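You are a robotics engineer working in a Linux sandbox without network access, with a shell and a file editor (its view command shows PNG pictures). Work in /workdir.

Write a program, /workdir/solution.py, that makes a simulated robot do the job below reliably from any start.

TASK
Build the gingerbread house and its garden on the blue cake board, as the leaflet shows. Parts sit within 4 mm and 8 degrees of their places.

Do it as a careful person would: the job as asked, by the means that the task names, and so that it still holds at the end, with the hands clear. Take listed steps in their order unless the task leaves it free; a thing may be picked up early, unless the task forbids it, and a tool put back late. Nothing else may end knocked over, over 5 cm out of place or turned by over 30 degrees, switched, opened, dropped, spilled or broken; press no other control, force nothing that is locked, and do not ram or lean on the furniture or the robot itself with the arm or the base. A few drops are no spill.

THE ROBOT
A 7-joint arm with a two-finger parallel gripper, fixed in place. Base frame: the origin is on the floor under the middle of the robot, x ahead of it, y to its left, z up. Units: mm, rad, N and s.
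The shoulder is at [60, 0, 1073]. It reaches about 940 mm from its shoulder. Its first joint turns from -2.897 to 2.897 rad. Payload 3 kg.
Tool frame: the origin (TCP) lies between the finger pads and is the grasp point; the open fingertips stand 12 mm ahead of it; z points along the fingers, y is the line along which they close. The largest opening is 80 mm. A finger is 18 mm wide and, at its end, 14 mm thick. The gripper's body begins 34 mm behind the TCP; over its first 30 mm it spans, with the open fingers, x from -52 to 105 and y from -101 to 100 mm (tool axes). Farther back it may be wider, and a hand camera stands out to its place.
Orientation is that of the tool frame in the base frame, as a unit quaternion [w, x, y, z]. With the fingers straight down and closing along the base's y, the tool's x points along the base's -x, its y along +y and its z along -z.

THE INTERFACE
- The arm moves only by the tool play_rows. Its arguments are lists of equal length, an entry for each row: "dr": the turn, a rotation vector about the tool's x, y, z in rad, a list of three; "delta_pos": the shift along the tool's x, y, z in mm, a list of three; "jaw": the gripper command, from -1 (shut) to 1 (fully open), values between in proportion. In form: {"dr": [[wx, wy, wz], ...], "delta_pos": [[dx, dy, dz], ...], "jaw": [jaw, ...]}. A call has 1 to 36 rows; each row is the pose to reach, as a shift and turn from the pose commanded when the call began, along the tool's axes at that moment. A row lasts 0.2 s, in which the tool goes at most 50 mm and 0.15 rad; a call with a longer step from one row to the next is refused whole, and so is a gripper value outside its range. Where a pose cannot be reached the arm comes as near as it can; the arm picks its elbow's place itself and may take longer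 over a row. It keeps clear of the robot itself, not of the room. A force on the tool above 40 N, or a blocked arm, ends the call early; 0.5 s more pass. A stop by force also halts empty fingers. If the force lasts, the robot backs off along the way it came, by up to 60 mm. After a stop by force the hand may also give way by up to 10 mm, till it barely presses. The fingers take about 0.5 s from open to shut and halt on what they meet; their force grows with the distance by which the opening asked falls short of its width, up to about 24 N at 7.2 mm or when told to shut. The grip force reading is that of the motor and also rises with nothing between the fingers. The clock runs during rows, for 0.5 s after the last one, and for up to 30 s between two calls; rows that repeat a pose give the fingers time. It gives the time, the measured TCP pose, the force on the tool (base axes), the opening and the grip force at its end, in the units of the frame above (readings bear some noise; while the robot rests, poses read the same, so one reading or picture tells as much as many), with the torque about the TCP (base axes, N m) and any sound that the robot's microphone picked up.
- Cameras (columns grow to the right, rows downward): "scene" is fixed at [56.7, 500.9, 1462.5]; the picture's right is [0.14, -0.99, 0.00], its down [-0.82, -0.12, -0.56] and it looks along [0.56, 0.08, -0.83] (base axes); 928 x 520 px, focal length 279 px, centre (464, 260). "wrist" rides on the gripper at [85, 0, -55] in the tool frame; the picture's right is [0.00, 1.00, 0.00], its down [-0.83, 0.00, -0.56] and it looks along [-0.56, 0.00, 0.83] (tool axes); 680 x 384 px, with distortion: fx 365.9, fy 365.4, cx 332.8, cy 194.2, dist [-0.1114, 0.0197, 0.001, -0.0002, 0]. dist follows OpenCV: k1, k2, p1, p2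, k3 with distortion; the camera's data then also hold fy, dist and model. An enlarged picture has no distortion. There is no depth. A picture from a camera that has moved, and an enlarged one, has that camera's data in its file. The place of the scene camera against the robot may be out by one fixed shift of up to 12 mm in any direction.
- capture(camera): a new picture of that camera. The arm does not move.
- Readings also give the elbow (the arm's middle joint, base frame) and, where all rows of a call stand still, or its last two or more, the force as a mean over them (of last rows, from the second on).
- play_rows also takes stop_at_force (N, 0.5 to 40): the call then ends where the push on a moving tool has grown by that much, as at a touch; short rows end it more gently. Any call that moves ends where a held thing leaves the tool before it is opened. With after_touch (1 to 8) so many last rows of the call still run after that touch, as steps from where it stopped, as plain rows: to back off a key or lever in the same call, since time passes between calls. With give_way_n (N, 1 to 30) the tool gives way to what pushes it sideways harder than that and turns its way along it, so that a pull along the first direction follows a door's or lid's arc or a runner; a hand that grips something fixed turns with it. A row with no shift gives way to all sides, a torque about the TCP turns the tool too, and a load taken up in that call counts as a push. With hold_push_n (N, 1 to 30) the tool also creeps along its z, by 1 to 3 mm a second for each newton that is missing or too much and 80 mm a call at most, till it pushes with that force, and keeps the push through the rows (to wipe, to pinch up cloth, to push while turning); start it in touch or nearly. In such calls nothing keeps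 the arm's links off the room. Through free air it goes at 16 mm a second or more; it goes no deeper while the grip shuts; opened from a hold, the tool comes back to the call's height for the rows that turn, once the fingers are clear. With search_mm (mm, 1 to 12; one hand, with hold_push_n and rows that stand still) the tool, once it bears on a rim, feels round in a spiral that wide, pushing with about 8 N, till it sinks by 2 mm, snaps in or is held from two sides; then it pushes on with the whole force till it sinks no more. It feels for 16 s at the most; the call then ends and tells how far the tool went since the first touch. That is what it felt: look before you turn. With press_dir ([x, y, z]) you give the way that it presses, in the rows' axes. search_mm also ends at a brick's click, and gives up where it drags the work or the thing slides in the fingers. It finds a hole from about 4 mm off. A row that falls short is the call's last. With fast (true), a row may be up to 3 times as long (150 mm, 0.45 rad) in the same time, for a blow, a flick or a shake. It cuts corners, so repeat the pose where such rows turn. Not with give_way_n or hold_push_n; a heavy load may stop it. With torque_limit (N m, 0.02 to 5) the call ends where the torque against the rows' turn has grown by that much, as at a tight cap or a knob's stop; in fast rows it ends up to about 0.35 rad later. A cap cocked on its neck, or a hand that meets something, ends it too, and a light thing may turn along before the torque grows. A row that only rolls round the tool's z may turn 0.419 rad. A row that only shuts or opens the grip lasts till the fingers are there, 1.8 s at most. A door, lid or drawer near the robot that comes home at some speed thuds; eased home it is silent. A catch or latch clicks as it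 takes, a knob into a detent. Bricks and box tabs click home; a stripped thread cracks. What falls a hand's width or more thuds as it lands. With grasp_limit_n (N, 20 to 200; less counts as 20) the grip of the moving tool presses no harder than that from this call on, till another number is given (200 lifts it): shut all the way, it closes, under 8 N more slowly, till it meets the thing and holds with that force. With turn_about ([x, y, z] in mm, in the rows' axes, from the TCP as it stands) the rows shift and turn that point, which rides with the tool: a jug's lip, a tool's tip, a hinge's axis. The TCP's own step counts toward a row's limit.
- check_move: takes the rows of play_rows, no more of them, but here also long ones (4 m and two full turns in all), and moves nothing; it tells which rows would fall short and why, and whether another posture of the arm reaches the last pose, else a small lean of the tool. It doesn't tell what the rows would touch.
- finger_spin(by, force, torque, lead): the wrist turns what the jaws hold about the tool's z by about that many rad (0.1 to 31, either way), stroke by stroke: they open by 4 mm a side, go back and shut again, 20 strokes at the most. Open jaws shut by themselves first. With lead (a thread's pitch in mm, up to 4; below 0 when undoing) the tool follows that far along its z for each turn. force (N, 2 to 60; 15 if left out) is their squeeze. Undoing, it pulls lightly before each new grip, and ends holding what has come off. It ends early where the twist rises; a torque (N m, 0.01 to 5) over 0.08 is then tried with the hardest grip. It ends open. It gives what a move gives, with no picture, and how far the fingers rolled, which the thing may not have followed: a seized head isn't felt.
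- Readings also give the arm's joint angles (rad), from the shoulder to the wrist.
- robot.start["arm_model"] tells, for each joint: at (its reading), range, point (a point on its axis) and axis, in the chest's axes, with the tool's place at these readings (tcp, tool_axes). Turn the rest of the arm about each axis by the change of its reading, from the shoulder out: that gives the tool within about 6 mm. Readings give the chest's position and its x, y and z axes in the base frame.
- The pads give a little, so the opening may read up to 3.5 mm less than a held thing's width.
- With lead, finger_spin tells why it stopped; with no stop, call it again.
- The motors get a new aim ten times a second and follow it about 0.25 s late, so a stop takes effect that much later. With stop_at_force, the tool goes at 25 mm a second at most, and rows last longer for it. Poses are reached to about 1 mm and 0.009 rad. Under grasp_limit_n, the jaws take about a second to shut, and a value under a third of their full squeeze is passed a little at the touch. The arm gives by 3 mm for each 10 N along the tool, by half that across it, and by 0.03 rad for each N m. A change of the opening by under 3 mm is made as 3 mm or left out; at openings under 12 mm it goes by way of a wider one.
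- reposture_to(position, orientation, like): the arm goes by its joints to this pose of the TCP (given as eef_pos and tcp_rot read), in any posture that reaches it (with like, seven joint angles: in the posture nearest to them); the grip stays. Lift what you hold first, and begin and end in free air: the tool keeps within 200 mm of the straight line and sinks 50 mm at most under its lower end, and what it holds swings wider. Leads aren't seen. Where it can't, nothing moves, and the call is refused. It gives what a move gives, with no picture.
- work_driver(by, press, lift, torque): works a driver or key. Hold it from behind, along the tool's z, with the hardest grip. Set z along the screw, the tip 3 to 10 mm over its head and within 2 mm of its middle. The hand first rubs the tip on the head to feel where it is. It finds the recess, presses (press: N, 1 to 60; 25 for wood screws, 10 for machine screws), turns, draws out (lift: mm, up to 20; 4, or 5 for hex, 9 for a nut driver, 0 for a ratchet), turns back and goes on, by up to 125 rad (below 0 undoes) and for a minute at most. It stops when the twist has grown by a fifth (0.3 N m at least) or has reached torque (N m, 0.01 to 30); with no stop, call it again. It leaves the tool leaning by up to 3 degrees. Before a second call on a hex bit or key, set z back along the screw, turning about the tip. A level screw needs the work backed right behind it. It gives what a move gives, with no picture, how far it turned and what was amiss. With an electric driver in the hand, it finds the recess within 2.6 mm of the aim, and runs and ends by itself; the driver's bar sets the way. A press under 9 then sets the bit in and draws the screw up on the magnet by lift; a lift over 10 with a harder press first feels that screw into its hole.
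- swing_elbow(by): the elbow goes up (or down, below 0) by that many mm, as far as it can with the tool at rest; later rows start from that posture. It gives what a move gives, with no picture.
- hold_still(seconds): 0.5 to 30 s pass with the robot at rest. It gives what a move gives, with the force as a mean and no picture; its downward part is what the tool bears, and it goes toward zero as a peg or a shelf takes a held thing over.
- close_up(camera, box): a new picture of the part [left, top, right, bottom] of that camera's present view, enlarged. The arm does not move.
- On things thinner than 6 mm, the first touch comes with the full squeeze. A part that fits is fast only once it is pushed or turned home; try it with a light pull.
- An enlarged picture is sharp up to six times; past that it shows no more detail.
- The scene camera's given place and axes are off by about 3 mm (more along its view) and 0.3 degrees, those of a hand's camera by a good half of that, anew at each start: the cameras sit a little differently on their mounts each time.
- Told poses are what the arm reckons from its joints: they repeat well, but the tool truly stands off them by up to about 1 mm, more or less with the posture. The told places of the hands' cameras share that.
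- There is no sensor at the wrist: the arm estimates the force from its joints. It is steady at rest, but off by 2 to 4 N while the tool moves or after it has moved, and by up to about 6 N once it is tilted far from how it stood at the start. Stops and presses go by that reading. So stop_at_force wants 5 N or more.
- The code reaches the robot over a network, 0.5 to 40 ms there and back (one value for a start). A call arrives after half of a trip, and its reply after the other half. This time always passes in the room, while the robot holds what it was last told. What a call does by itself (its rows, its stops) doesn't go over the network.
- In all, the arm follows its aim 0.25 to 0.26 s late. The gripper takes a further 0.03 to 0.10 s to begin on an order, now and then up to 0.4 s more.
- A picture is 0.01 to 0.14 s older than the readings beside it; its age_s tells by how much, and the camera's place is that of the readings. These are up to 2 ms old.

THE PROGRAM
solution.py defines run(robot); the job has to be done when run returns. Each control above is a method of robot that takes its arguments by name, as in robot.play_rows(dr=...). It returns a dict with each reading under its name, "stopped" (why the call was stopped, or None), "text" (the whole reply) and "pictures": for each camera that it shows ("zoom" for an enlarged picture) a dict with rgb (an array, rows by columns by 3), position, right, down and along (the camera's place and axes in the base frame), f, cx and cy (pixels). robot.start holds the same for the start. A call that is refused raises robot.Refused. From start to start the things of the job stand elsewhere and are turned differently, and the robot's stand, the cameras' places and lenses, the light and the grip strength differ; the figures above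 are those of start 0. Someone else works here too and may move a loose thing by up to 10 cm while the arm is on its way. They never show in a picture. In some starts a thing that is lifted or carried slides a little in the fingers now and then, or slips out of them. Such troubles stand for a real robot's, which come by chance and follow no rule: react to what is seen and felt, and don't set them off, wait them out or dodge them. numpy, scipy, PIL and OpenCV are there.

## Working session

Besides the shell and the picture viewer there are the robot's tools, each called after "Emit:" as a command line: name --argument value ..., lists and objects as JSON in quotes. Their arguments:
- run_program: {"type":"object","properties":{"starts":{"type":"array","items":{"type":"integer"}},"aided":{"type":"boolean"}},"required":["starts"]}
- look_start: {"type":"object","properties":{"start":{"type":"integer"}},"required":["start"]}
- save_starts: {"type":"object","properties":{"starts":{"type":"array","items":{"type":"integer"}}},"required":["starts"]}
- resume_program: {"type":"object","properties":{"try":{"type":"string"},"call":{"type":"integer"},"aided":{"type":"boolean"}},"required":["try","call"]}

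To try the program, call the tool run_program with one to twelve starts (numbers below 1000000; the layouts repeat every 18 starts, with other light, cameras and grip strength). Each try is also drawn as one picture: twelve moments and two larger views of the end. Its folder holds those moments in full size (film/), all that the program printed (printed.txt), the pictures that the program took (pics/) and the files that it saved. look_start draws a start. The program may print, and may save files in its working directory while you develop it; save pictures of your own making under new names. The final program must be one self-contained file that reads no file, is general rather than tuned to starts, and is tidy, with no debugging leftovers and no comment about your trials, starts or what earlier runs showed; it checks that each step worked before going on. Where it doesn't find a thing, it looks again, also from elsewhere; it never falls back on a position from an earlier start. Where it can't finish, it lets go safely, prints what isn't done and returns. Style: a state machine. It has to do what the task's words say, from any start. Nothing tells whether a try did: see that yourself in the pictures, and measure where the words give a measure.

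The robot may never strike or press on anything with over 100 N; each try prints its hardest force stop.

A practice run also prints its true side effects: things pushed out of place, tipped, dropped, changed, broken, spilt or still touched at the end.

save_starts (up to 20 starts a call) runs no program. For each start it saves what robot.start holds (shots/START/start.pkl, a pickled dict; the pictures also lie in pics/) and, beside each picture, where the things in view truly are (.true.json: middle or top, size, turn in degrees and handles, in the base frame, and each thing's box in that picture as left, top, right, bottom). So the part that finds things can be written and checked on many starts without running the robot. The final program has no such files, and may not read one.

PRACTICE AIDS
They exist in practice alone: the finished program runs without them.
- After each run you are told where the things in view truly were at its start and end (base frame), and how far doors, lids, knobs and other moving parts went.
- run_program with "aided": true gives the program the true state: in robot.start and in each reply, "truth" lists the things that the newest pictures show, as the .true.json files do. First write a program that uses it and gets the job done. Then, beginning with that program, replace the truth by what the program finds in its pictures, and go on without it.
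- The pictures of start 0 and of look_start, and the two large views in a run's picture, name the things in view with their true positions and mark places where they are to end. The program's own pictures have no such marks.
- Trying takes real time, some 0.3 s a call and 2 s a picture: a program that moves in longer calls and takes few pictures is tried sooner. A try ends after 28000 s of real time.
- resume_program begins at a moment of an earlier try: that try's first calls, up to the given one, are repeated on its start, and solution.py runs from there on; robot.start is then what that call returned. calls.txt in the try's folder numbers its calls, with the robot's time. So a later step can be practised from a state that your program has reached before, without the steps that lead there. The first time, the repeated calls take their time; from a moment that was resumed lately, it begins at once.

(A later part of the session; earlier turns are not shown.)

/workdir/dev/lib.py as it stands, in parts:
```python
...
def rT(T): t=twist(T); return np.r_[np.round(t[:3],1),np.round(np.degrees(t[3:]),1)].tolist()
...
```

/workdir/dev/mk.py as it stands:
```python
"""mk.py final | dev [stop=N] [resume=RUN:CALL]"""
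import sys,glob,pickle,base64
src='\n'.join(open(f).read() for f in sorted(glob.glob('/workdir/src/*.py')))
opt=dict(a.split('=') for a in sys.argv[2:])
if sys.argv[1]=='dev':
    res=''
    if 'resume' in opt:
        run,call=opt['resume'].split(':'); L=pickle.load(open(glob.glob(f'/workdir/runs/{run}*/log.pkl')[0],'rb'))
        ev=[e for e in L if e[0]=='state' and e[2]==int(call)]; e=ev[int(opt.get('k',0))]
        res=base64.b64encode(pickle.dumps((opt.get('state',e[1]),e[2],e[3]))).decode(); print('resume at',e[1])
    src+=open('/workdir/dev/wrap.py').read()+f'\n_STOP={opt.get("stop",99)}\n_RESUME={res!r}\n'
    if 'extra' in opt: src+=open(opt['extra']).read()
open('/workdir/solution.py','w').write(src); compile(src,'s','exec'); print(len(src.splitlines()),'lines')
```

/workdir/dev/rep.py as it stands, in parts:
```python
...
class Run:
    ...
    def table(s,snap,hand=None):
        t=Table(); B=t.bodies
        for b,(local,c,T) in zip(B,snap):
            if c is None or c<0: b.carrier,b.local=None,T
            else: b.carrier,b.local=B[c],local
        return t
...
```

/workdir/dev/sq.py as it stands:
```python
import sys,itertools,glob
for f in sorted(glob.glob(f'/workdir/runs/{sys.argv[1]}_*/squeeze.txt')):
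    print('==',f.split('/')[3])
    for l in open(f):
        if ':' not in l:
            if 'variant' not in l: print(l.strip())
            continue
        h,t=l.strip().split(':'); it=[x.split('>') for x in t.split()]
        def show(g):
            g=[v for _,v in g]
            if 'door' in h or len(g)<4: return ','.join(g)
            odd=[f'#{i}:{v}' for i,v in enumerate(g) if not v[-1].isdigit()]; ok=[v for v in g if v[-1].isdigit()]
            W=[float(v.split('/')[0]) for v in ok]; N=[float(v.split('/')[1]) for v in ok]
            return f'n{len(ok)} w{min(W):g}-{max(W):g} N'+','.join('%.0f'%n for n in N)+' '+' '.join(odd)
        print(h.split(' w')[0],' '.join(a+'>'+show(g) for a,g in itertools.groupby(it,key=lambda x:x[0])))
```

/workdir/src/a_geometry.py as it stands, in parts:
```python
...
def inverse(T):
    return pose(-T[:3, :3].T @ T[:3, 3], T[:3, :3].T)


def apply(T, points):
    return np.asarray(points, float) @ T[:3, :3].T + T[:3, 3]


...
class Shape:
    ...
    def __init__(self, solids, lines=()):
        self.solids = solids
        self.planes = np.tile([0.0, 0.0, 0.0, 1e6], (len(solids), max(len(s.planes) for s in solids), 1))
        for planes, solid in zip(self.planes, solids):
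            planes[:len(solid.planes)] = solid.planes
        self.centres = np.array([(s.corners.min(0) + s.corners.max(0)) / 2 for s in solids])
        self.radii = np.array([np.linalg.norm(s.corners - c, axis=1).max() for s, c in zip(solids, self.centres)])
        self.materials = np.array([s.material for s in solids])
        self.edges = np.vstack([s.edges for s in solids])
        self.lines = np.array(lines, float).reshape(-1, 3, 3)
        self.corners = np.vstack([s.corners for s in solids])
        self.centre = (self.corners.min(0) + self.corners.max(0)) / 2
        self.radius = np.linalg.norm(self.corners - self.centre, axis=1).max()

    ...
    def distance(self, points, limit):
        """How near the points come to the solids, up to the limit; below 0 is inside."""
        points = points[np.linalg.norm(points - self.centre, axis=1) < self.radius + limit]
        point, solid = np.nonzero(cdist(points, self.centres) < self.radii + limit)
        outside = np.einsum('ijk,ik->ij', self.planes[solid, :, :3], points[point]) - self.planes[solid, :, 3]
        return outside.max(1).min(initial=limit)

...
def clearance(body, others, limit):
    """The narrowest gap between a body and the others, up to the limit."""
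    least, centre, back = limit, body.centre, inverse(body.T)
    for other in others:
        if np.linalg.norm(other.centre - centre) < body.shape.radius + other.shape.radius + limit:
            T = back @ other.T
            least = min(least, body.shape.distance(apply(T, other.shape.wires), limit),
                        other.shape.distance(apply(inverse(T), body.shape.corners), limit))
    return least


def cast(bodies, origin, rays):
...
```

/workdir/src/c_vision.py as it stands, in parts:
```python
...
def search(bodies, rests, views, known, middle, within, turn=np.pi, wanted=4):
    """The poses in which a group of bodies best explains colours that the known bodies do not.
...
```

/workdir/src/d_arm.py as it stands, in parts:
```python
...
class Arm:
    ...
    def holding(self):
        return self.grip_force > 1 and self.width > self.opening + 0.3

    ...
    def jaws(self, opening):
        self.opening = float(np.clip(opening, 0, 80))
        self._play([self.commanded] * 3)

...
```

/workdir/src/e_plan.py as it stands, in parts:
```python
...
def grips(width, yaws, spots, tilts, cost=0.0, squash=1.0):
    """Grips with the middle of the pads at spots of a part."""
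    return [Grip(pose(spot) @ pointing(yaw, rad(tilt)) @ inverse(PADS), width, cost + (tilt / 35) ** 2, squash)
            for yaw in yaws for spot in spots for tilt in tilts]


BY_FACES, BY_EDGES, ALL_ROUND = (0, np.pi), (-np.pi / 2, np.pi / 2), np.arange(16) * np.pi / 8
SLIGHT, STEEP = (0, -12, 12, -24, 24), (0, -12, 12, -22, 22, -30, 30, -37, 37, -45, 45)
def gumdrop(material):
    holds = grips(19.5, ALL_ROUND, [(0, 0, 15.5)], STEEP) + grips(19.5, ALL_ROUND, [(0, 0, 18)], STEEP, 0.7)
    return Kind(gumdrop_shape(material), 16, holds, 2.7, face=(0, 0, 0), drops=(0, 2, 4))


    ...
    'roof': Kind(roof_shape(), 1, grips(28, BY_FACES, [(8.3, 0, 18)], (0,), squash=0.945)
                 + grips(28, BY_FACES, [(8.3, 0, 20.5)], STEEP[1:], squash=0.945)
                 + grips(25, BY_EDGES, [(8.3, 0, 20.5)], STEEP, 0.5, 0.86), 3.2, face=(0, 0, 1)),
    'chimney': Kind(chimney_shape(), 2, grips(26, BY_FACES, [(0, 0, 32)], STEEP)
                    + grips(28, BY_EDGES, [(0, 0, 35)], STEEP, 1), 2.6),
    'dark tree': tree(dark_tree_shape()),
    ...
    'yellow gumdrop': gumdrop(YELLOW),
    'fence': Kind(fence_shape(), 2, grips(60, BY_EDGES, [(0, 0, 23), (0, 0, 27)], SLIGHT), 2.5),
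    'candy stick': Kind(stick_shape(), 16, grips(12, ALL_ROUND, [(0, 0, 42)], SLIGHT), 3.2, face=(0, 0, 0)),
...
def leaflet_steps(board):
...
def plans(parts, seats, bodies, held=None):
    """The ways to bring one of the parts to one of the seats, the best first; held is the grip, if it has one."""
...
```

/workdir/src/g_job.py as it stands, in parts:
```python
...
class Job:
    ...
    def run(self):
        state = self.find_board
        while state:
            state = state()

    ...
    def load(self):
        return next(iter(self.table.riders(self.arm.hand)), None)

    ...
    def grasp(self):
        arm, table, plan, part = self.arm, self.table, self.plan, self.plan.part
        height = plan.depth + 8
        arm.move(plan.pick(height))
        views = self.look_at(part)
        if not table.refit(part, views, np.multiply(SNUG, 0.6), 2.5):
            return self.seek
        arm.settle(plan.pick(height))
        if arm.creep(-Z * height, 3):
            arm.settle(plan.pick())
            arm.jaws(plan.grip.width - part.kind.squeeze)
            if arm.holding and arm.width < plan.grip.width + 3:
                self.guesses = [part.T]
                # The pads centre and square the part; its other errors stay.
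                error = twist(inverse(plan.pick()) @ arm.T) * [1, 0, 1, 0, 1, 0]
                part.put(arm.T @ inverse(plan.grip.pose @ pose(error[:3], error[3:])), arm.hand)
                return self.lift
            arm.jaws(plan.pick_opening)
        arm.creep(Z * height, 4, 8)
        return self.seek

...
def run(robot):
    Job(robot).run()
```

Emit:
run_program --starts '[1,2,3,5,7,9]' --aided true

```text
start 1: the program ran to its end; ended at 327 s after 281 calls; force stops 0; side effects: house fence0 broken; house fence1 broken; picture: runs/024_start1/film.png
truly, at the start (base frame, mm): cake board middle [573.0, 422.0, 754.0], turned -43.0 degrees; gingerbread gable middle [399.0, 647.0, 802.0], turned -44.0 degrees; gingerbread wall middle [308.0, 661.0, 779.0], turned -44.0 degrees; gingerbread roof middle [779.0, 256.0, 757.0], turned -52.0 degrees; dark tree biscuit middle [217.0, 601.0, 785.0], turned -44.0 degrees; pale tree biscuit middle [254.0, 640.0, 789.0], turned -44.0 degrees; fence wafer middle [180.0, 563.0, 767.0], turned -44.0 degrees; candy stick middle [339.0, 485.0, 778.0], turned -44.0 degrees; gingerbread gable middle [407.0, 713.0, 802.0], turned -44.0 degrees; gingerbread wall middle [389.0, 584.0, 779.0], turned -44.0 degrees; gingerbread roof middle [847.0, 170.0, 757.0], turned -52.0 degrees; dark tree biscuit middle [282.0, 539.0, 785.0], turned -44.0 degrees; pale tree biscuit middle [319.0, 577.0, 789.0], turned -44.0 degrees; fence wafer middle [246.0, 501.0, 767.0], turned -44.0 degrees; candy stick middle [375.0, 524.0, 778.0], turned -44.0 degrees; chocolate door middle [302.0, 447.0, 773.0], turned -44.0 degrees
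truly, at the end (base frame, mm): cake board middle [573.0, 422.0, 754.0], turned -43.0 degrees; gingerbread gable middle [398.0, 647.0, 802.0], turned -44.0 degrees; gingerbread wall middle [307.0, 662.0, 779.0], turned -44.0 degrees; gingerbread roof middle [779.0, 256.0, 757.0], turned -52.0 degrees; dark tree biscuit middle [216.0, 602.0, 785.0], turned -43.0 degrees; pale tree biscuit middle [253.0, 640.0, 789.0], turned -43.0 degrees; fence wafer middle [-11879.0, 354.0, -59983.0], turned -44.0 degrees; candy stick middle [337.0, 486.0, 778.0], turned -42.0 degrees; gingerbread gable middle [406.0, 713.0, 802.0], turned -44.0 degrees; gingerbread wall middle [388.0, 584.0, 779.0], turned -44.0 degrees; gingerbread roof middle [847.0, 170.0, 757.0], turned -52.0 degrees; dark tree biscuit middle [281.0, 539.0, 785.0], turned -44.0 degrees; pale tree biscuit middle [318.0, 578.0, 789.0], turned -44.0 degrees; fence wafer middle [-16122.0, 4596.0, -59983.0], turned -44.0 degrees; candy stick middle [375.0, 523.0, 778.0], turned -41.0 degrees; chocolate door middle [301.0, 447.0, 773.0], turned -44.0 degrees
real 381 s, sim 327 s, calls 281

start 2: the program ran to its end; ended at 268 s after 233 calls; force stops 0; side effects: house fence0 broken; house fence1 broken; picture: runs/024_start2/film.png
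truly, at the start (base frame, mm): cake board middle [502.0, 350.0, 754.0], turned -53.0 degrees; gingerbread gable middle [330.0, 578.0, 802.0], turned -48.0 degrees; gingerbread wall middle [239.0, 598.0, 779.0], turned -48.0 degrees; gingerbread roof middle [718.0, 219.0, 757.0], turned -43.0 degrees; dark tree biscuit middle [145.0, 544.0, 785.0], turned -48.0 degrees; pale tree biscuit middle [184.0, 580.0, 789.0], turned -48.0 degrees; fence wafer middle [106.0, 508.0, 767.0], turned -48.0 degrees; candy stick middle [259.0, 420.0, 778.0], turned -48.0 degrees; gingerbread gable middle [342.0, 643.0, 802.0], turned -48.0 degrees; gingerbread wall middle [315.0, 515.0, 779.0], turned -48.0 degrees; gingerbread roof middle [798.0, 144.0, 757.0], turned -43.0 degrees; dark tree biscuit middle [206.0, 478.0, 785.0], turned -48.0 degrees; pale tree biscuit middle [245.0, 513.0, 789.0], turned -48.0 degrees; fence wafer middle [167.0, 442.0, 767.0], turned -48.0 degrees; candy stick middle [298.0, 456.0, 778.0], turned -48.0 degrees; chocolate door middle [219.0, 384.0, 773.0], turned -48.0 degrees
truly, at the end (base frame, mm): cake board middle [502.0, 350.0, 754.0], turned -53.0 degrees; gingerbread gable middle [330.0, 578.0, 802.0], turned -48.0 degrees; gingerbread roof middle [718.0, 219.0, 757.0], turned -43.0 degrees; dark tree biscuit middle [145.0, 544.0, 785.0], turned -48.0 degrees; pale tree biscuit middle [184.0, 580.0, 789.0], turned -48.0 degrees; fence wafer middle [-11950.0, 283.0, -59983.0], turned -48.0 degrees; candy stick middle [258.0, 420.0, 778.0], turned -47.0 degrees; gingerbread gable middle [342.0, 643.0, 802.0], turned -48.0 degrees; gingerbread wall middle [315.0, 515.0, 779.0], turned -48.0 degrees; gingerbread roof middle [798.0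, 144.0, 757.0], turned -43.0 degrees; dark tree biscuit middle [206.0, 478.0, 785.0], turned -48.0 degrees; pale tree biscuit middle [245.0, 513.0, 789.0], turned -48.0 degrees; fence wafer middle [-16193.0, 4526.0, -59983.0], turned -48.0 degrees; candy stick middle [298.0, 456.0, 778.0], turned -48.0 degrees; chocolate door middle [220.0, 384.0, 773.0], turned -48.0 degrees; biscuit chimney middle [589.0, 64.0, 767.0], turned 23.0 degrees
real 342 s, sim 268 s, calls 233

start 3: the program ran to its end; ended at 247 s after 220 calls; force stops 0; side effects: house fence0 broken; house fence1 broken; picture: runs/024_start3/film.png
truly, at the start (base frame, mm): cake board middle [477.0, 347.0, 754.0], turned -44.0 degrees; gingerbread gable middle [325.0, 592.0, 802.0], turned -44.0 degrees; gingerbread wall middle [233.0, 607.0, 779.0], turned -44.0 degrees; gingerbread roof middle [706.0, 198.0, 757.0], turned -50.0 degrees; dark tree biscuit middle [142.0, 548.0, 785.0], turned -44.0 degrees; pale tree biscuit middle [179.0, 586.0, 789.0], turned -44.0 degrees; fence wafer middle [105.0, 510.0, 767.0], turned -44.0 degrees; candy stick middle [263.0, 431.0, 778.0], turned -44.0 degrees; gingerbread gable middle [333.0, 658.0, 802.0], turned -44.0 degrees; gingerbread wall middle [314.0, 529.0, 779.0], turned -44.0 degrees; gingerbread roof middle [777.0, 114.0, 757.0], turned -50.0 degrees; dark tree biscuit middle [207.0, 485.0, 785.0], turned -44.0 degrees; pale tree biscuit middle [244.0, 523.0, 789.0], turned -44.0 degrees; fence wafer middle [170.0, 447.0, 767.0], turned -44.0 degrees; candy stick middle [300.0, 469.0, 778.0], turned -44.0 degrees; chocolate door middle [226.0, 393.0, 773.0], turned -44.0 degrees
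truly, at the end (base frame, mm): cake board middle [477.0, 347.0, 754.0], turned -44.0 degrees; gingerbread gable middle [325.0, 592.0, 802.0], turned -44.0 degrees; gingerbread wall middle [233.0, 607.0, 779.0], turned -44.0 degrees; gingerbread roof middle [706.0, 198.0, 757.0], turned -50.0 degrees; dark tree biscuit middle [142.0, 548.0, 785.0], turned -44.0 degrees; pale tree biscuit middle [179.0, 586.0, 789.0], turned -44.0 degrees; fence wafer middle [-11950.0, 283.0, -59983.0], turned -45.0 degrees; candy stick middle [263.0, 431.0, 778.0], turned -44.0 degrees; gingerbread gable middle [333.0, 658.0, 802.0], turned -44.0 degrees; gingerbread wall middle [314.0, 529.0, 779.0], turned -44.0 degrees; gingerbread roof middle [777.0, 114.0, 757.0], turned -50.0 degrees; dark tree biscuit middle [207.0, 485.0, 785.0], turned -44.0 degrees; pale tree biscuit middle [244.0, 523.0, 789.0], turned -44.0 degrees; fence wafer middle [-16193.0, 4526.0, -59983.0], turned -44.0 degrees; candy stick middle [300.0, 469.0, 778.0], turned -44.0 degrees; chocolate door middle [226.0, 392.0, 773.0], turned -44.0 degrees
real 311 s, sim 248 s, calls 220

start 5: the program ran to its end; ended at 316 s after 274 calls; force stops 0; side effects: house fence0 broken; house fence1 broken; picture: runs/024_start5/film.png
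truly, at the start (base frame, mm): cake board middle [506.0, 340.0, 754.0], turned -39.0 degrees; gingerbread gable middle [330.0, 578.0, 802.0], turned -45.0 degrees; gingerbread wall middle [239.0, 594.0, 779.0], turned -45.0 degrees; gingerbread roof middle [710.0, 194.0, 757.0], turned -48.0 degrees; dark tree biscuit middle [147.0, 536.0, 785.0], turned -45.0 degrees; pale tree biscuit middle [185.0, 573.0, 789.0], turned -45.0 degrees; fence wafer middle [110.0, 499.0, 767.0], turned -45.0 degrees; candy stick middle [266.0, 417.0, 778.0], turned -45.0 degrees; gingerbread gable middle [339.0, 643.0, 802.0], turned -45.0 degrees; gingerbread wall middle [318.0, 515.0, 779.0], turned -45.0 degrees; gingerbread roof middle [783.0, 112.0, 757.0], turned -48.0 degrees; dark tree biscuit middle [211.0, 472.0, 785.0], turned -45.0 degrees; pale tree biscuit middle [248.0, 510.0, 789.0], turned -45.0 degrees; fence wafer middle [173.0, 435.0, 767.0], turned -45.0 degrees; candy stick middle [303.0, 455.0, 778.0], turned -45.0 degrees; chocolate door middle [228.0, 380.0, 773.0], turned -45.0 degrees
truly, at the end (base frame, mm): cake board middle [506.0, 340.0, 754.0], turned -39.0 degrees; gingerbread gable middle [329.0, 577.0, 802.0], turned -45.0 degrees; gingerbread roof middle [710.0, 194.0, 757.0], turned -48.0 degrees; dark tree biscuit middle [146.0, 535.0, 785.0], turned -44.0 degrees; pale tree biscuit middle [184.0, 573.0, 789.0], turned -44.0 degrees; fence wafer middle [-11950.0, 283.0, -59983.0], turned -45.0 degrees; candy stick middle [266.0, 417.0, 778.0], turned -41.0 degrees; gingerbread gable middle [338.0, 643.0, 802.0], turned -45.0 degrees; gingerbread wall middle [317.0, 515.0, 779.0], turned -45.0 degrees; gingerbread roof middle [783.0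, 112.0, 757.0], turned -48.0 degrees; dark tree biscuit middle [210.0, 472.0, 785.0], turned -45.0 degrees; pale tree biscuit middle [247.0, 510.0, 789.0], turned -45.0 degrees; fence wafer middle [-16193.0, 4526.0, -59983.0], turned -45.0 degrees; candy stick middle [302.0, 454.0, 778.0], turned -42.0 degrees; chocolate door middle [228.0, 379.0, 773.0], turned -45.0 degrees; biscuit chimney middle [667.0, -18.0, 767.0], turned -28.0 degrees
real 409 s, sim 316 s, calls 274

start 7: the program ran to its end; ended at 293 s after 256 calls; force stops 0; side effects: house fence0 broken; house fence1 broken; picture: runs/024_start7/film.png
truly, at the start (base frame, mm): cake board middle [491.0, 336.0, 754.0], turned -45.0 degrees; gingerbread gable middle [324.0, 587.0, 802.0], turned -49.0 degrees; gingerbread wall middle [234.0, 610.0, 779.0], turned -49.0 degrees; gingerbread roof middle [736.0, 202.0, 757.0], turned -50.0 degrees; dark tree biscuit middle [138.0, 559.0, 785.0], turned -49.0 degrees; pale tree biscuit middle [178.0, 594.0, 789.0], turned -49.0 degrees; fence wafer middle [98.0, 524.0, 767.0], turned -49.0 degrees; candy stick middle [248.0, 432.0, 778.0], turned -49.0 degrees; gingerbread gable middle [338.0, 652.0, 802.0], turned -49.0 degrees; gingerbread wall middle [307.0, 526.0, 779.0], turned -49.0 degrees; gingerbread roof middle [807.0, 118.0, 757.0], turned -50.0 degrees; dark tree biscuit middle [197.0, 491.0, 785.0], turned -49.0 degrees; pale tree biscuit middle [237.0, 526.0, 789.0], turned -49.0 degrees; fence wafer middle [157.0, 456.0, 767.0], turned -49.0 degrees; candy stick middle [288.0, 467.0, 778.0], turned -49.0 degrees; chocolate door middle [208.0, 397.0, 773.0], turned -49.0 degrees
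truly, at the end (base frame, mm): cake board middle [491.0, 336.0, 754.0], turned -45.0 degrees; gingerbread gable middle [324.0, 587.0, 802.0], turned -49.0 degrees; gingerbread wall middle [234.0, 610.0, 779.0], turned -49.0 degrees; gingerbread roof middle [736.0, 202.0, 757.0], turned -50.0 degrees; dark tree biscuit middle [138.0, 559.0, 785.0], turned -49.0 degrees; pale tree biscuit middle [178.0, 594.0, 789.0], turned -49.0 degrees; fence wafer middle [-11950.0, 283.0, -59983.0], turned -49.0 degrees; candy stick middle [249.0, 431.0, 778.0], turned -49.0 degrees; gingerbread gable middle [338.0, 652.0, 802.0], turned -49.0 degrees; gingerbread wall middle [308.0, 526.0, 779.0], turned -49.0 degrees; gingerbread roof middle [807.0, 118.0, 757.0], turned -50.0 degrees; dark tree biscuit middle [197.0, 491.0, 785.0], turned -49.0 degrees; pale tree biscuit middle [237.0, 526.0, 789.0], turned -49.0 degrees; fence wafer middle [-16193.0, 4526.0, -59983.0], turned -49.0 degrees; candy stick middle [288.0, 467.0, 778.0], turned -49.0 degrees; chocolate door middle [209.0, 397.0, 773.0], turned -49.0 degrees
real 355 s, sim 293 s, calls 256

start 9: the program ran to its end; ended at 267 s after 236 calls; force stops 0; side effects: house fence0 broken; house fence1 broken; picture: runs/024_start9/film.png
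truly, at the start (base frame, mm): cake board middle [527.0, 301.0, 754.0], turned -45.0 degrees; gingerbread gable middle [366.0, 542.0, 802.0], turned -45.0 degrees; gingerbread wall middle [274.0, 559.0, 779.0], turned -45.0 degrees; gingerbread roof middle [752.0, 175.0, 757.0], turned -44.0 degrees; dark tree biscuit middle [182.0, 501.0, 785.0], turned -45.0 degrees; pale tree biscuit middle [220.0, 538.0, 789.0], turned -45.0 degrees; fence wafer middle [145.0, 463.0, 767.0], turned -45.0 degrees; candy stick middle [301.0, 382.0, 778.0], turned -45.0 degrees; gingerbread gable middle [375.0, 608.0, 802.0], turned -45.0 degrees; gingerbread wall middle [354.0, 479.0, 779.0], turned -45.0 degrees; gingerbread roof middle [772.0, 32.0, 757.0], turned -43.0 degrees; dark tree biscuit middle [246.0, 437.0, 785.0], turned -45.0 degrees; pale tree biscuit middle [284.0, 474.0, 789.0], turned -45.0 degrees; fence wafer middle [209.0, 400.0, 767.0], turned -45.0 degrees; candy stick middle [339.0, 419.0, 778.0], turned -45.0 degrees; chocolate door middle [264.0, 344.0, 773.0], turned -45.0 degrees
truly, at the end (base frame, mm): cake board middle [527.0, 301.0, 754.0], turned -45.0 degrees; gingerbread gable middle [365.0, 542.0, 802.0], turned -45.0 degrees; gingerbread wall middle [274.0, 559.0, 779.0], turned -45.0 degrees; gingerbread roof middle [752.0, 175.0, 757.0], turned -44.0 degrees; dark tree biscuit middle [182.0, 501.0, 785.0], turned -45.0 degrees; pale tree biscuit middle [220.0, 538.0, 789.0], turned -45.0 degrees; fence wafer middle [-11915.0, 248.0, -59983.0], turned -45.0 degrees; candy stick middle [301.0, 382.0, 778.0], turned -45.0 degrees; gingerbread gable middle [375.0, 608.0, 802.0], turned -45.0 degrees; gingerbread wall middle [353.0,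 479.0, 779.0], turned -45.0 degrees; gingerbread roof middle [772.0, 32.0, 757.0], turned -43.0 degrees; dark tree biscuit middle [246.0, 437.0, 785.0], turned -45.0 degrees; pale tree biscuit middle [283.0, 474.0, 789.0], turned -45.0 degrees; fence wafer middle [-16157.0, 4490.0, -59983.0], turned -45.0 degrees; candy stick middle [339.0, 419.0, 778.0], turned -45.0 degrees; chocolate door middle [264.0, 344.0, 773.0], turned -45.0 degrees
real 356 s, sim 267 s, calls 236
```

```bash
cd /workdir; python3 dev/sq.py 024
```

```text
== 024_start1
fence edges two62>n14 w60-60 N4,4,3,4,4,4,4,4,4,4,4,4,3,4  lim62>n10 w60-60 N4,4,4,4,4,4,4,5,3,4  direct>n10 w60-60 N4,4,4,4,4,4,4,4,4,4 
fence faces two10>n4 w6.8-7.2 N2,4,5,0 #4:6.5/0.1CRASH
candy stick  full>12.2/39.2
door  28.4>30.0/6.4,30.0/7.2,29.6/6.3,29.6/5.2,29.6/4.7,29.6/4.8,29.6/3.9 27>29.6/10.0,29.6/9.6,29.3/11.7,29.3/11.2,29.3/10.6,29.3/11.8,29.3/11.3 25>29.3/19.2,29.3/18.9,29.3/18.1,29.3/18.7,29.3/18.6,29.3/19.0,29.3/19.2
== 024_start2
fence edges two62>n14 w60.1-60.1 N3,2,2,2,2,2,2,2,2,2,2,3,2,2  lim62>n3 w60.1-60.1 N2,1,2 #3:59.1/0.0CRASH
fence faces two10>6.9/2.3,7.3/0.1,5.9/0.0CRASH
candy stick  full>11.9/20.6
door  28.4>29.7/6.6,29.7/6.5,29.7/5.7,29.7/5.9,29.7/5.6,29.7/6.3,29.7/6.2 27>29.4/8.8,29.4/7.5,29.4/7.9,29.4/8.0,29.4/7.5,29.4/8.2,29.4/8.0 25>29.0/12.2,29.0/13.6,29.0/12.2,29.0/14.0,29.0/13.9,29.0/14.2,29.0/14.1
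== 024_start3
fence edges two62>n14 w59.9-59.9 N2,2,2,3,2,2,2,3,3,2,2,2,2,2  lim62>57.1/0.0CRASH
fence faces two10>5.9/0.1CRASH
candy stick  full>12.1/23.8
door  28.4>29.9/3.9,29.9/3.9,29.5/6.6,29.5/6.7,29.5/7.0,29.5/6.1,29.5/6.7 27>29.5/9.4,29.5/9.0,29.5/8.4,29.3/9.4,29.3/9.2,29.3/8.9,29.3/8.9 25>28.8/15.2,29.0/14.5,29.0/14.2,28.8/16.1,29.0/15.4,29.0/16.0,29.0/15.8
== 024_start5
fence edges two62>n14 w60.1-60.1 N4,4,4,5,4,5,5,4,4,4,4,5,5,4  lim62>n10 w60.1-60.1 N5,5,4,5,5,5,5,4,5,3  direct>n10 w60.1-60.1 N4,5,5,5,5,4,5,5,5,4 
fence faces two10>n4 w6.8-6.9 N7,2,5,6 #4:6.8/0.1STOPCRASH
candy stick  full>12.0/44.8
door  28.4>29.6/6.5,29.6/5.1,29.6/6.6,29.6/5.2,29.6/6.3,29.6/4.6,29.6/5.3 27>29.5/13.1,29.5/10.7,29.2/12.9,29.2/13.2,29.4/9.3,29.4/8.9,29.4/8.9 25>28.9/21.5,28.9/21.1,28.7/21.8,28.7/21.7,28.9/22.0,28.9/21.7,28.7/21.3
== 024_start7
fence edges two62>n14 w60.1-60.1 N4,4,3,4,4,4,3,4,4,4,4,4,4,4  lim62>60.1/4.0,60.1/0.1CRASH
fence faces two10>n10 w6.8-7.2 N3,5,6,5,4,3,5,0,4,0 #10:6.0/0.0CRASH
candy stick  full>12.0/37.2
door  28.4>29.6/7.9,29.6/7.2,29.5/9.9,29.6/7.7,29.5/7.9,29.6/8.0,29.4/14.4 27>29.2/14.1,29.2/14.0,29.2/13.2,29.2/14.4,29.2/14.5,29.2/14.0,29.2/14.2 25>28.9/24.9,28.9/25.0,29.0/21.8,28.9/24.2,28.9/24.2,28.9/25.0,28.9/24.8
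== 024_start9
fence edges two62>n14 w59.9-59.9 N3,3,4,4,3,3,3,3,3,4,3,3,3,3  lim62>59.9/3.2,59.9/0.0CRASH
fence faces two10>n5 w7-7.3 N3,5,4,5,0 #5:5.9/0.1CRASH
candy stick  full>11.9/32.1
door  28.4>29.7/4.7,29.7/8.9,29.4/12.9,29.7/6.9,29.7/6.8,29.7/9.4,29.7/6.5 27>29.4/12.0,29.4/12.5,29.4/11.9,29.4/12.5,29.4/12.9,29.4/12.4,29.4/12.3 25>29.2/19.4,29.2/19.1,29.2/19.6,29.2/18.9,29.2/18.8,29.2/19.2,29.2/19.3
```

```bash
cd /workdir/dev; python3 - <<'E'
import pickle,re
for s in (1,5,7,2):
    L=pickle.load(open(f'/workdir/runs/024_start{s}/log.pkl','rb'))
    C=[e for e in L if e[0]=='call' and 'width' in e[4] and e[2]=='play_rows']
    for i,e in enumerate(C):
        m=re.search('heard.*',e[4]['text'])
        if m:
            print(s,[(c[1],round((c[3]['jaw'][-1]+1)*40,1),c[3].get('grasp_limit_n'),c[4]['width'],c[4]['grasp_force'],[round(x) for x in c[3]['delta_pos'][-1]]) for c in C[i-2:i+1]],m.group(0))
E
```

```text
1 [(160, 21.0, None, 21.3, 0.2, [0, 0, 0]), (161, 10.0, 200, 10.3, 0.0, [0, 0, 0]), (162, 6.3, 200, 6.5, 0.1, [0, 0, 0])] heard: crash
1 [(236, 43.5, None, 44.1, 0.0, [0, 0, 0]), (237, 43.5, None, 44.1, 0.1, [0, 0, 35]), (238, 80.0, 200, 80.2, 0.0, [0, 0, 0])] heard: crash
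5 [(159, 21.0, None, 20.8, 0.1, [0, 0, 0]), (160, 10.0, 200, 9.8, 0.0, [0, 0, 0]), (161, 6.3, 200, 6.8, 0.1, [0, 0, 0])] heard: crash
5 [(257, 36.0, 200, 36.4, 0.0, [0, 0, 0]), (258, 27.0, 200, 29.4, 8.9, [0, 0, -1]), (259, 80.0, 200, 80.0, 0.1, [0, 0, 0])] heard: crash
7 [(85, 74.0, None, 74.0, 0.0, [0, 0, 0]), (86, 62.2, 20, 62.3, 0.0, [0, 0, 0]), (87, 59.3, 20, 60.1, 0.1, [0, 0, 0])] heard: crash
7 [(134, 21.0, None, 21.2, 0.1, [0, 0, 0]), (135, 10.0, 200, 10.1, 0.2, [0, 0, 0]), (136, 6.3, 200, 6.0, 0.0, [0, 0, 0])] heard: crash
2 [(91, 74.0, None, 73.9, 0.1, [0, 0, 0]), (92, 62.2, 20, 62.0, 0.0, [0, 0, 0]), (93, 59.3, 20, 59.1, 0.0, [0, 0, 0])] heard: crash
2 [(114, 21.0, None, 21.4, 0.1, [0, 0, 0]), (115, 10.0, 200, 10.2, 0.0, [0, 0, 0]), (116, 6.3, 200, 5.9, 0.0, [0, 0, 0])] heard: crash
```

```bash
cd /workdir; python3 - <<'E'
import re
p='src/e_plan.py'; s=open(p).read()
s=s.replace("holds, 2.7, face","holds, 4.2, face")
s=s.replace("""                 + grips(28, BY_FACES, [(8.3, 0, 20.5)], STEEP[1:], squash=0.945)
                 + grips(25, BY_EDGES, [(8.3, 0, 20.5)], STEEP, 0.5, 0.86), 3.2, face=(0, 0, 1)),""",
"""                 + grips(28, BY_FACES, [(8.3, 0, 20.5)], STEEP[1:], squash=0.945), 2.7, face=(0, 0, 1)),""")
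s=s.replace("""grips(26, BY_FACES, [(0, 0, 32)], STEEP)
                    + grips(28, BY_EDGES, [(0, 0, 35)], STEEP, 1), 2.6),""","""grips(26, BY_FACES, [(0, 0, 32)], STEEP), 2.0),""")
s=s.replace("grips(60, BY_EDGES, [(0, 0, 23), (0, 0, 27)], SLIGHT), 2.5),","grips(60, BY_EDGES, [(0, 0, 23), (0, 0, 27)], SLIGHT), 0.7, drops=(1,)),")
open(p,'w').write(s)
p='src/g_job.py'; s=open(p).read()
s=s.replace("""            arm.jaws(plan.grip.width - part.kind.squeeze)
""","""            arm.jaws(plan.grip.width + 2.2)
            arm.jaws(plan.grip.width - part.kind.squeeze)
""")
open(p,'w').write(s)
p='src/d_arm.py'; s=open(p).read()
s=s.replace("self.grip_force > 1 and","self.grip_force > 0.7 and")
open(p,'w').write(s)
E
cat dev/lib.py | head -40; cat dev/rep.py
```

```text
import sys,pickle,time,glob; sys.path[:0]=['/workdir']
from mont import mont
import importlib.util
def build(files=None):
    fs=sorted(glob.glob('/workdir/src/*.py')) if files is None else files
    return '\n'.join(open(f).read() for f in fs)
for f in sorted(glob.glob('/workdir/src/*.py')): exec(compile(open(f).read(),f,'exec'))
def rT(T): t=twist(T); return np.r_[np.round(t[:3],1),np.round(np.degrees(t[3:]),1)].tolist()
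def load(s):
    L=pickle.load(open(f'/workdir/data/s_{s}/log.pkl','rb')); D={p['tag']:p for p in L}; return D,L[0]['truth']
def overlay(view,bodies,others=(),s=1,gain=1.2):
    im=cv2.resize(np.clip(view.rgb[:,:,::-1]*gain,0,255).astype(np.uint8),None,fx=s,fy=s)
    for b in bodies:
        m=Marks(view,b,list(bodies)+list(others),2)
        for i,p in enumerate(m.pixels):
            good=(m.qualities[i]*(np.abs(m.offsets[i])<max(0.6,m.scale[i]))).max()>0.3
            cv2.circle(im,tuple(np.round((p*s-0.5)*16).astype(int)),12,((0,255,0) if m.weights[i]>.5 else (255,255,0)) if good else (0,0,255),-1,cv2.LINE_AA,4)
    return im
from lib import *
import json,os
from PIL import Image
class Run:
    def __init__(s,run):
        s.dir=glob.glob(f'/workdir/runs/{run}*')[0] if not os.path.isdir(run) else run
        s.L=pickle.load(open(s.dir+'/log.pkl','rb')); s.V={e[1]:e for e in s.L if e[0]=='view'}; s.C={e[1]:e for e in s.L if e[0]=='call'}
        s.F=[e for e in s.L if e[0]=='fit']; s.S=[e for e in s.L if e[0]=='state']
        s.files=dict(zip(sorted(s.V),sorted(glob.glob(s.dir+'/pics/*_zoom.png'),key=lambda f:int(os.path.basename(f).split('_')[0]))[-len(s.V):]))
    def view(s,i):
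        e=s.V[i]; f=s.files[i]; p=json.load(open(f[:-3]+'json')); p['rgb']=np.array(Image.open(f).convert('RGB'))
        v=View(p,Body(hand_shape(round(e[6])),e[5]),gains=e[7]); v.T=e[2]; v.id=i; return v
    def table(s,snap,hand=None):
        t=Table(); B=t.bodies
        for b,(local,c,T) in zip(B,snap):
            if c is None or c<0: b.carrier,b.local=None,T
            else: b.carrier,b.local=B[c],local
        return t
    def after(s,i):
        f=[e for e in s.F if max(e[3])==i or i in e[3][-2:]]
        return s.table(f[-1][9] if f else s.V[i][9])
if __name__=='__main__':
    # rep.py RUN cols scale ids... (prefix r = raw)
    r=Run(sys.argv[1]); ims=[]
    for a in sys.argv[4:]:
        i=int(a.lstrip('r')); v=r.view(i); t=r.after(i)
        im=np.clip(v.rgb[:,:,::-1]*1.2,0,255).astype(np.uint8) if a[0]=='r' else overlay(v,[b for b in t.bodies[1:] if b.found],[TABLE])
        cv2.putText(im,str(i),(5,18),0,0.55,(0,255,255),1); ims.append(im)
    mont(ims,'/workdir/m.png',int(sys.argv[2]),float(sys.argv[3]))
```

```bash
cd /workdir/dev; cat > prof.py <<'E'
from rep import *
import cProfile,pstats
r=Run('021_start5'); d=[e for e in r.S if e[1]=='choose' and e[2]==452][0][3]
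t=r.table(d['snap']); steps=leaflet_steps(t.board)
parts=[p for p in t.parts if 'gumdrop' in p.name]
def go():
    t0=time.time(); p=next(plans(parts,steps[7],t.bodies)); print(time.time()-t0,p.part.name,p.drop,rT(p.grip.pose))
cProfile.run('go()','/tmp/p'); pstats.Stats('/tmp/p').sort_stats('cumtime').print_stats(14)
E
python3 prof.py | cut -c1-130 | grep -v "^$" | tail -18; cd ..; python3 - <<'E'
import pickle,collections
L=pickle.load(open('/workdir/runs/021_start3/log.pkl','rb'))
T=collections.Counter(); N=collections.Counter()
for e in L:
    if e[0]=='call': T[e[2]]+=e[5]; N[e[2]]+=1
print({k:(N[k],round(T[k])) for k in T})
E
tail -1 runs/021_start3/printed.txt
```

```text
         22895222 function calls (22596997 primitive calls) in 47.906 seconds
   Ordered by: cumulative time
   List reduced from 213 to 14 due to restriction <14>
   ncalls  tottime  percall  cumtime  percall filename:lineno(function)
        1    0.000    0.000   47.906   47.906 {built-in method builtins.exec}
        1    0.000    0.000   47.905   47.905 <string>:1(<module>)
        1    0.013    0.013   47.905   47.905 /workdir/dev/prof.py:6(go)
        1    0.000    0.000   47.891   47.891 {built-in method builtins.next}
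        2    0.292    0.146   47.891   23.946 /workdir/src/e_plan.py:201(plans)
   145686    0.367    0.000   43.968    0.000 /workdir/src/e_plan.py:205(remembered)
     2770    0.101    0.000   42.352    0.015 /workdir/src/e_plan.py:167(room_for_hand)
    12583    1.053    0.000   41.883    0.003 /workdir/src/a_geometry.py:260(clearance)
   311916   12.061    0.000   33.714    0.000 /workdir/src/a_geometry.py:208(distance)
   949967    8.372    0.000    8.372    0.000 {method 'reduce' of 'numpy.ufunc' objects}
   311916    4.452    0.000    4.452    0.000 {built-in method scipy.spatial._distance_pybind.cdist_euclidean}
   615752    3.999    0.000    4.107    0.000 /workdir/src/a_geometry.py:39(apply)
{'close_up': (188, 89), 'play_rows': (333, 738), 'check_move': (90, 88), 'swing_elbow': (19, 15)}
real 1220 s, sim 999 s, calls 630
```

```bash
cd /workdir; python3 - <<'E'
p='src/a_geometry.py'; s=open(p).read()
s=s.replace("""        self.centre = (self.corners.min(0) + self.corners.max(0)) / 2
""","""        self.low, self.high = self.corners.min(0), self.corners.max(0)
        self.centre = (self.low + self.high) / 2
""")
s=s.replace("""        points = points[np.linalg.norm(points - self.centre, axis=1) < self.radius + limit]
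""","""        points = points[((points > self.low - limit) & (points < self.high + limit)).all(1)]
        if not len(points):
            return limit
""")
s=s.replace("""            T = back @ other.T
            least = min(least, body.shape.distance(apply(T, other.shape.wires), limit),
                        other.shape.distance(apply(inverse(T), body.shape.corners), limit))
""","""            T = back @ other.T
            least = min(least, other.shape.distance(apply(inverse(T), body.shape.corners), limit))
            if (np.abs(apply(T, other.shape.centre) - body.shape.centre)
                    < body.shape.half + np.abs(T[:3, :3]) @ other.shape.half + limit).all():
                least = min(least, body.shape.distance(apply(T, other.shape.wires), limit))
""")
s=s.replace("""        self.low, self.high = self.corners.min(0), self.corners.max(0)
        self.centre = (self.low + self.high) / 2
""","""        self.centre, self.half = (self.corners.min(0) + self.corners.max(0)) / 2, np.ptp(self.corners, axis=0) / 2
""")
s=s.replace("points[((points > self.low - limit) & (points < self.high + limit)).all(1)]","points[(np.abs(points - self.centre) < self.half + limit).all(1)]")
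open(p,'w').write(s)
E
cd dev; python3 prof.py | cut -c1-130 | grep -v "^$" | head -12; cd ..; python3 dev/mk.py dev
```

```text
35.35693860054016 purple gumdrop 4 [-0.8, -0.8, 20.8, -60.9, 147.1, 11.8]
Mon Dec 28 18:15:19 2026    /tmp/p
         16922177 function calls (16623952 primitive calls) in 35.358 seconds
   Ordered by: cumulative time
   List reduced from 217 to 14 due to restriction <14>
   ncalls  tottime  percall  cumtime  percall filename:lineno(function)
        1    0.000    0.000   35.358   35.358 {built-in method builtins.exec}
        1    0.000    0.000   35.358   35.358 <string>:1(<module>)
        1    0.020    0.020   35.358   35.358 /workdir/dev/prof.py:6(go)
        1    0.000    0.000   35.337   35.337 {built-in method builtins.next}
        2    0.288    0.144   35.337   17.668 /workdir/src/e_plan.py:201(plans)
   145686    0.387    0.000   31.422    0.000 /workdir/src/e_plan.py:205(remembered)
1862 lines
```

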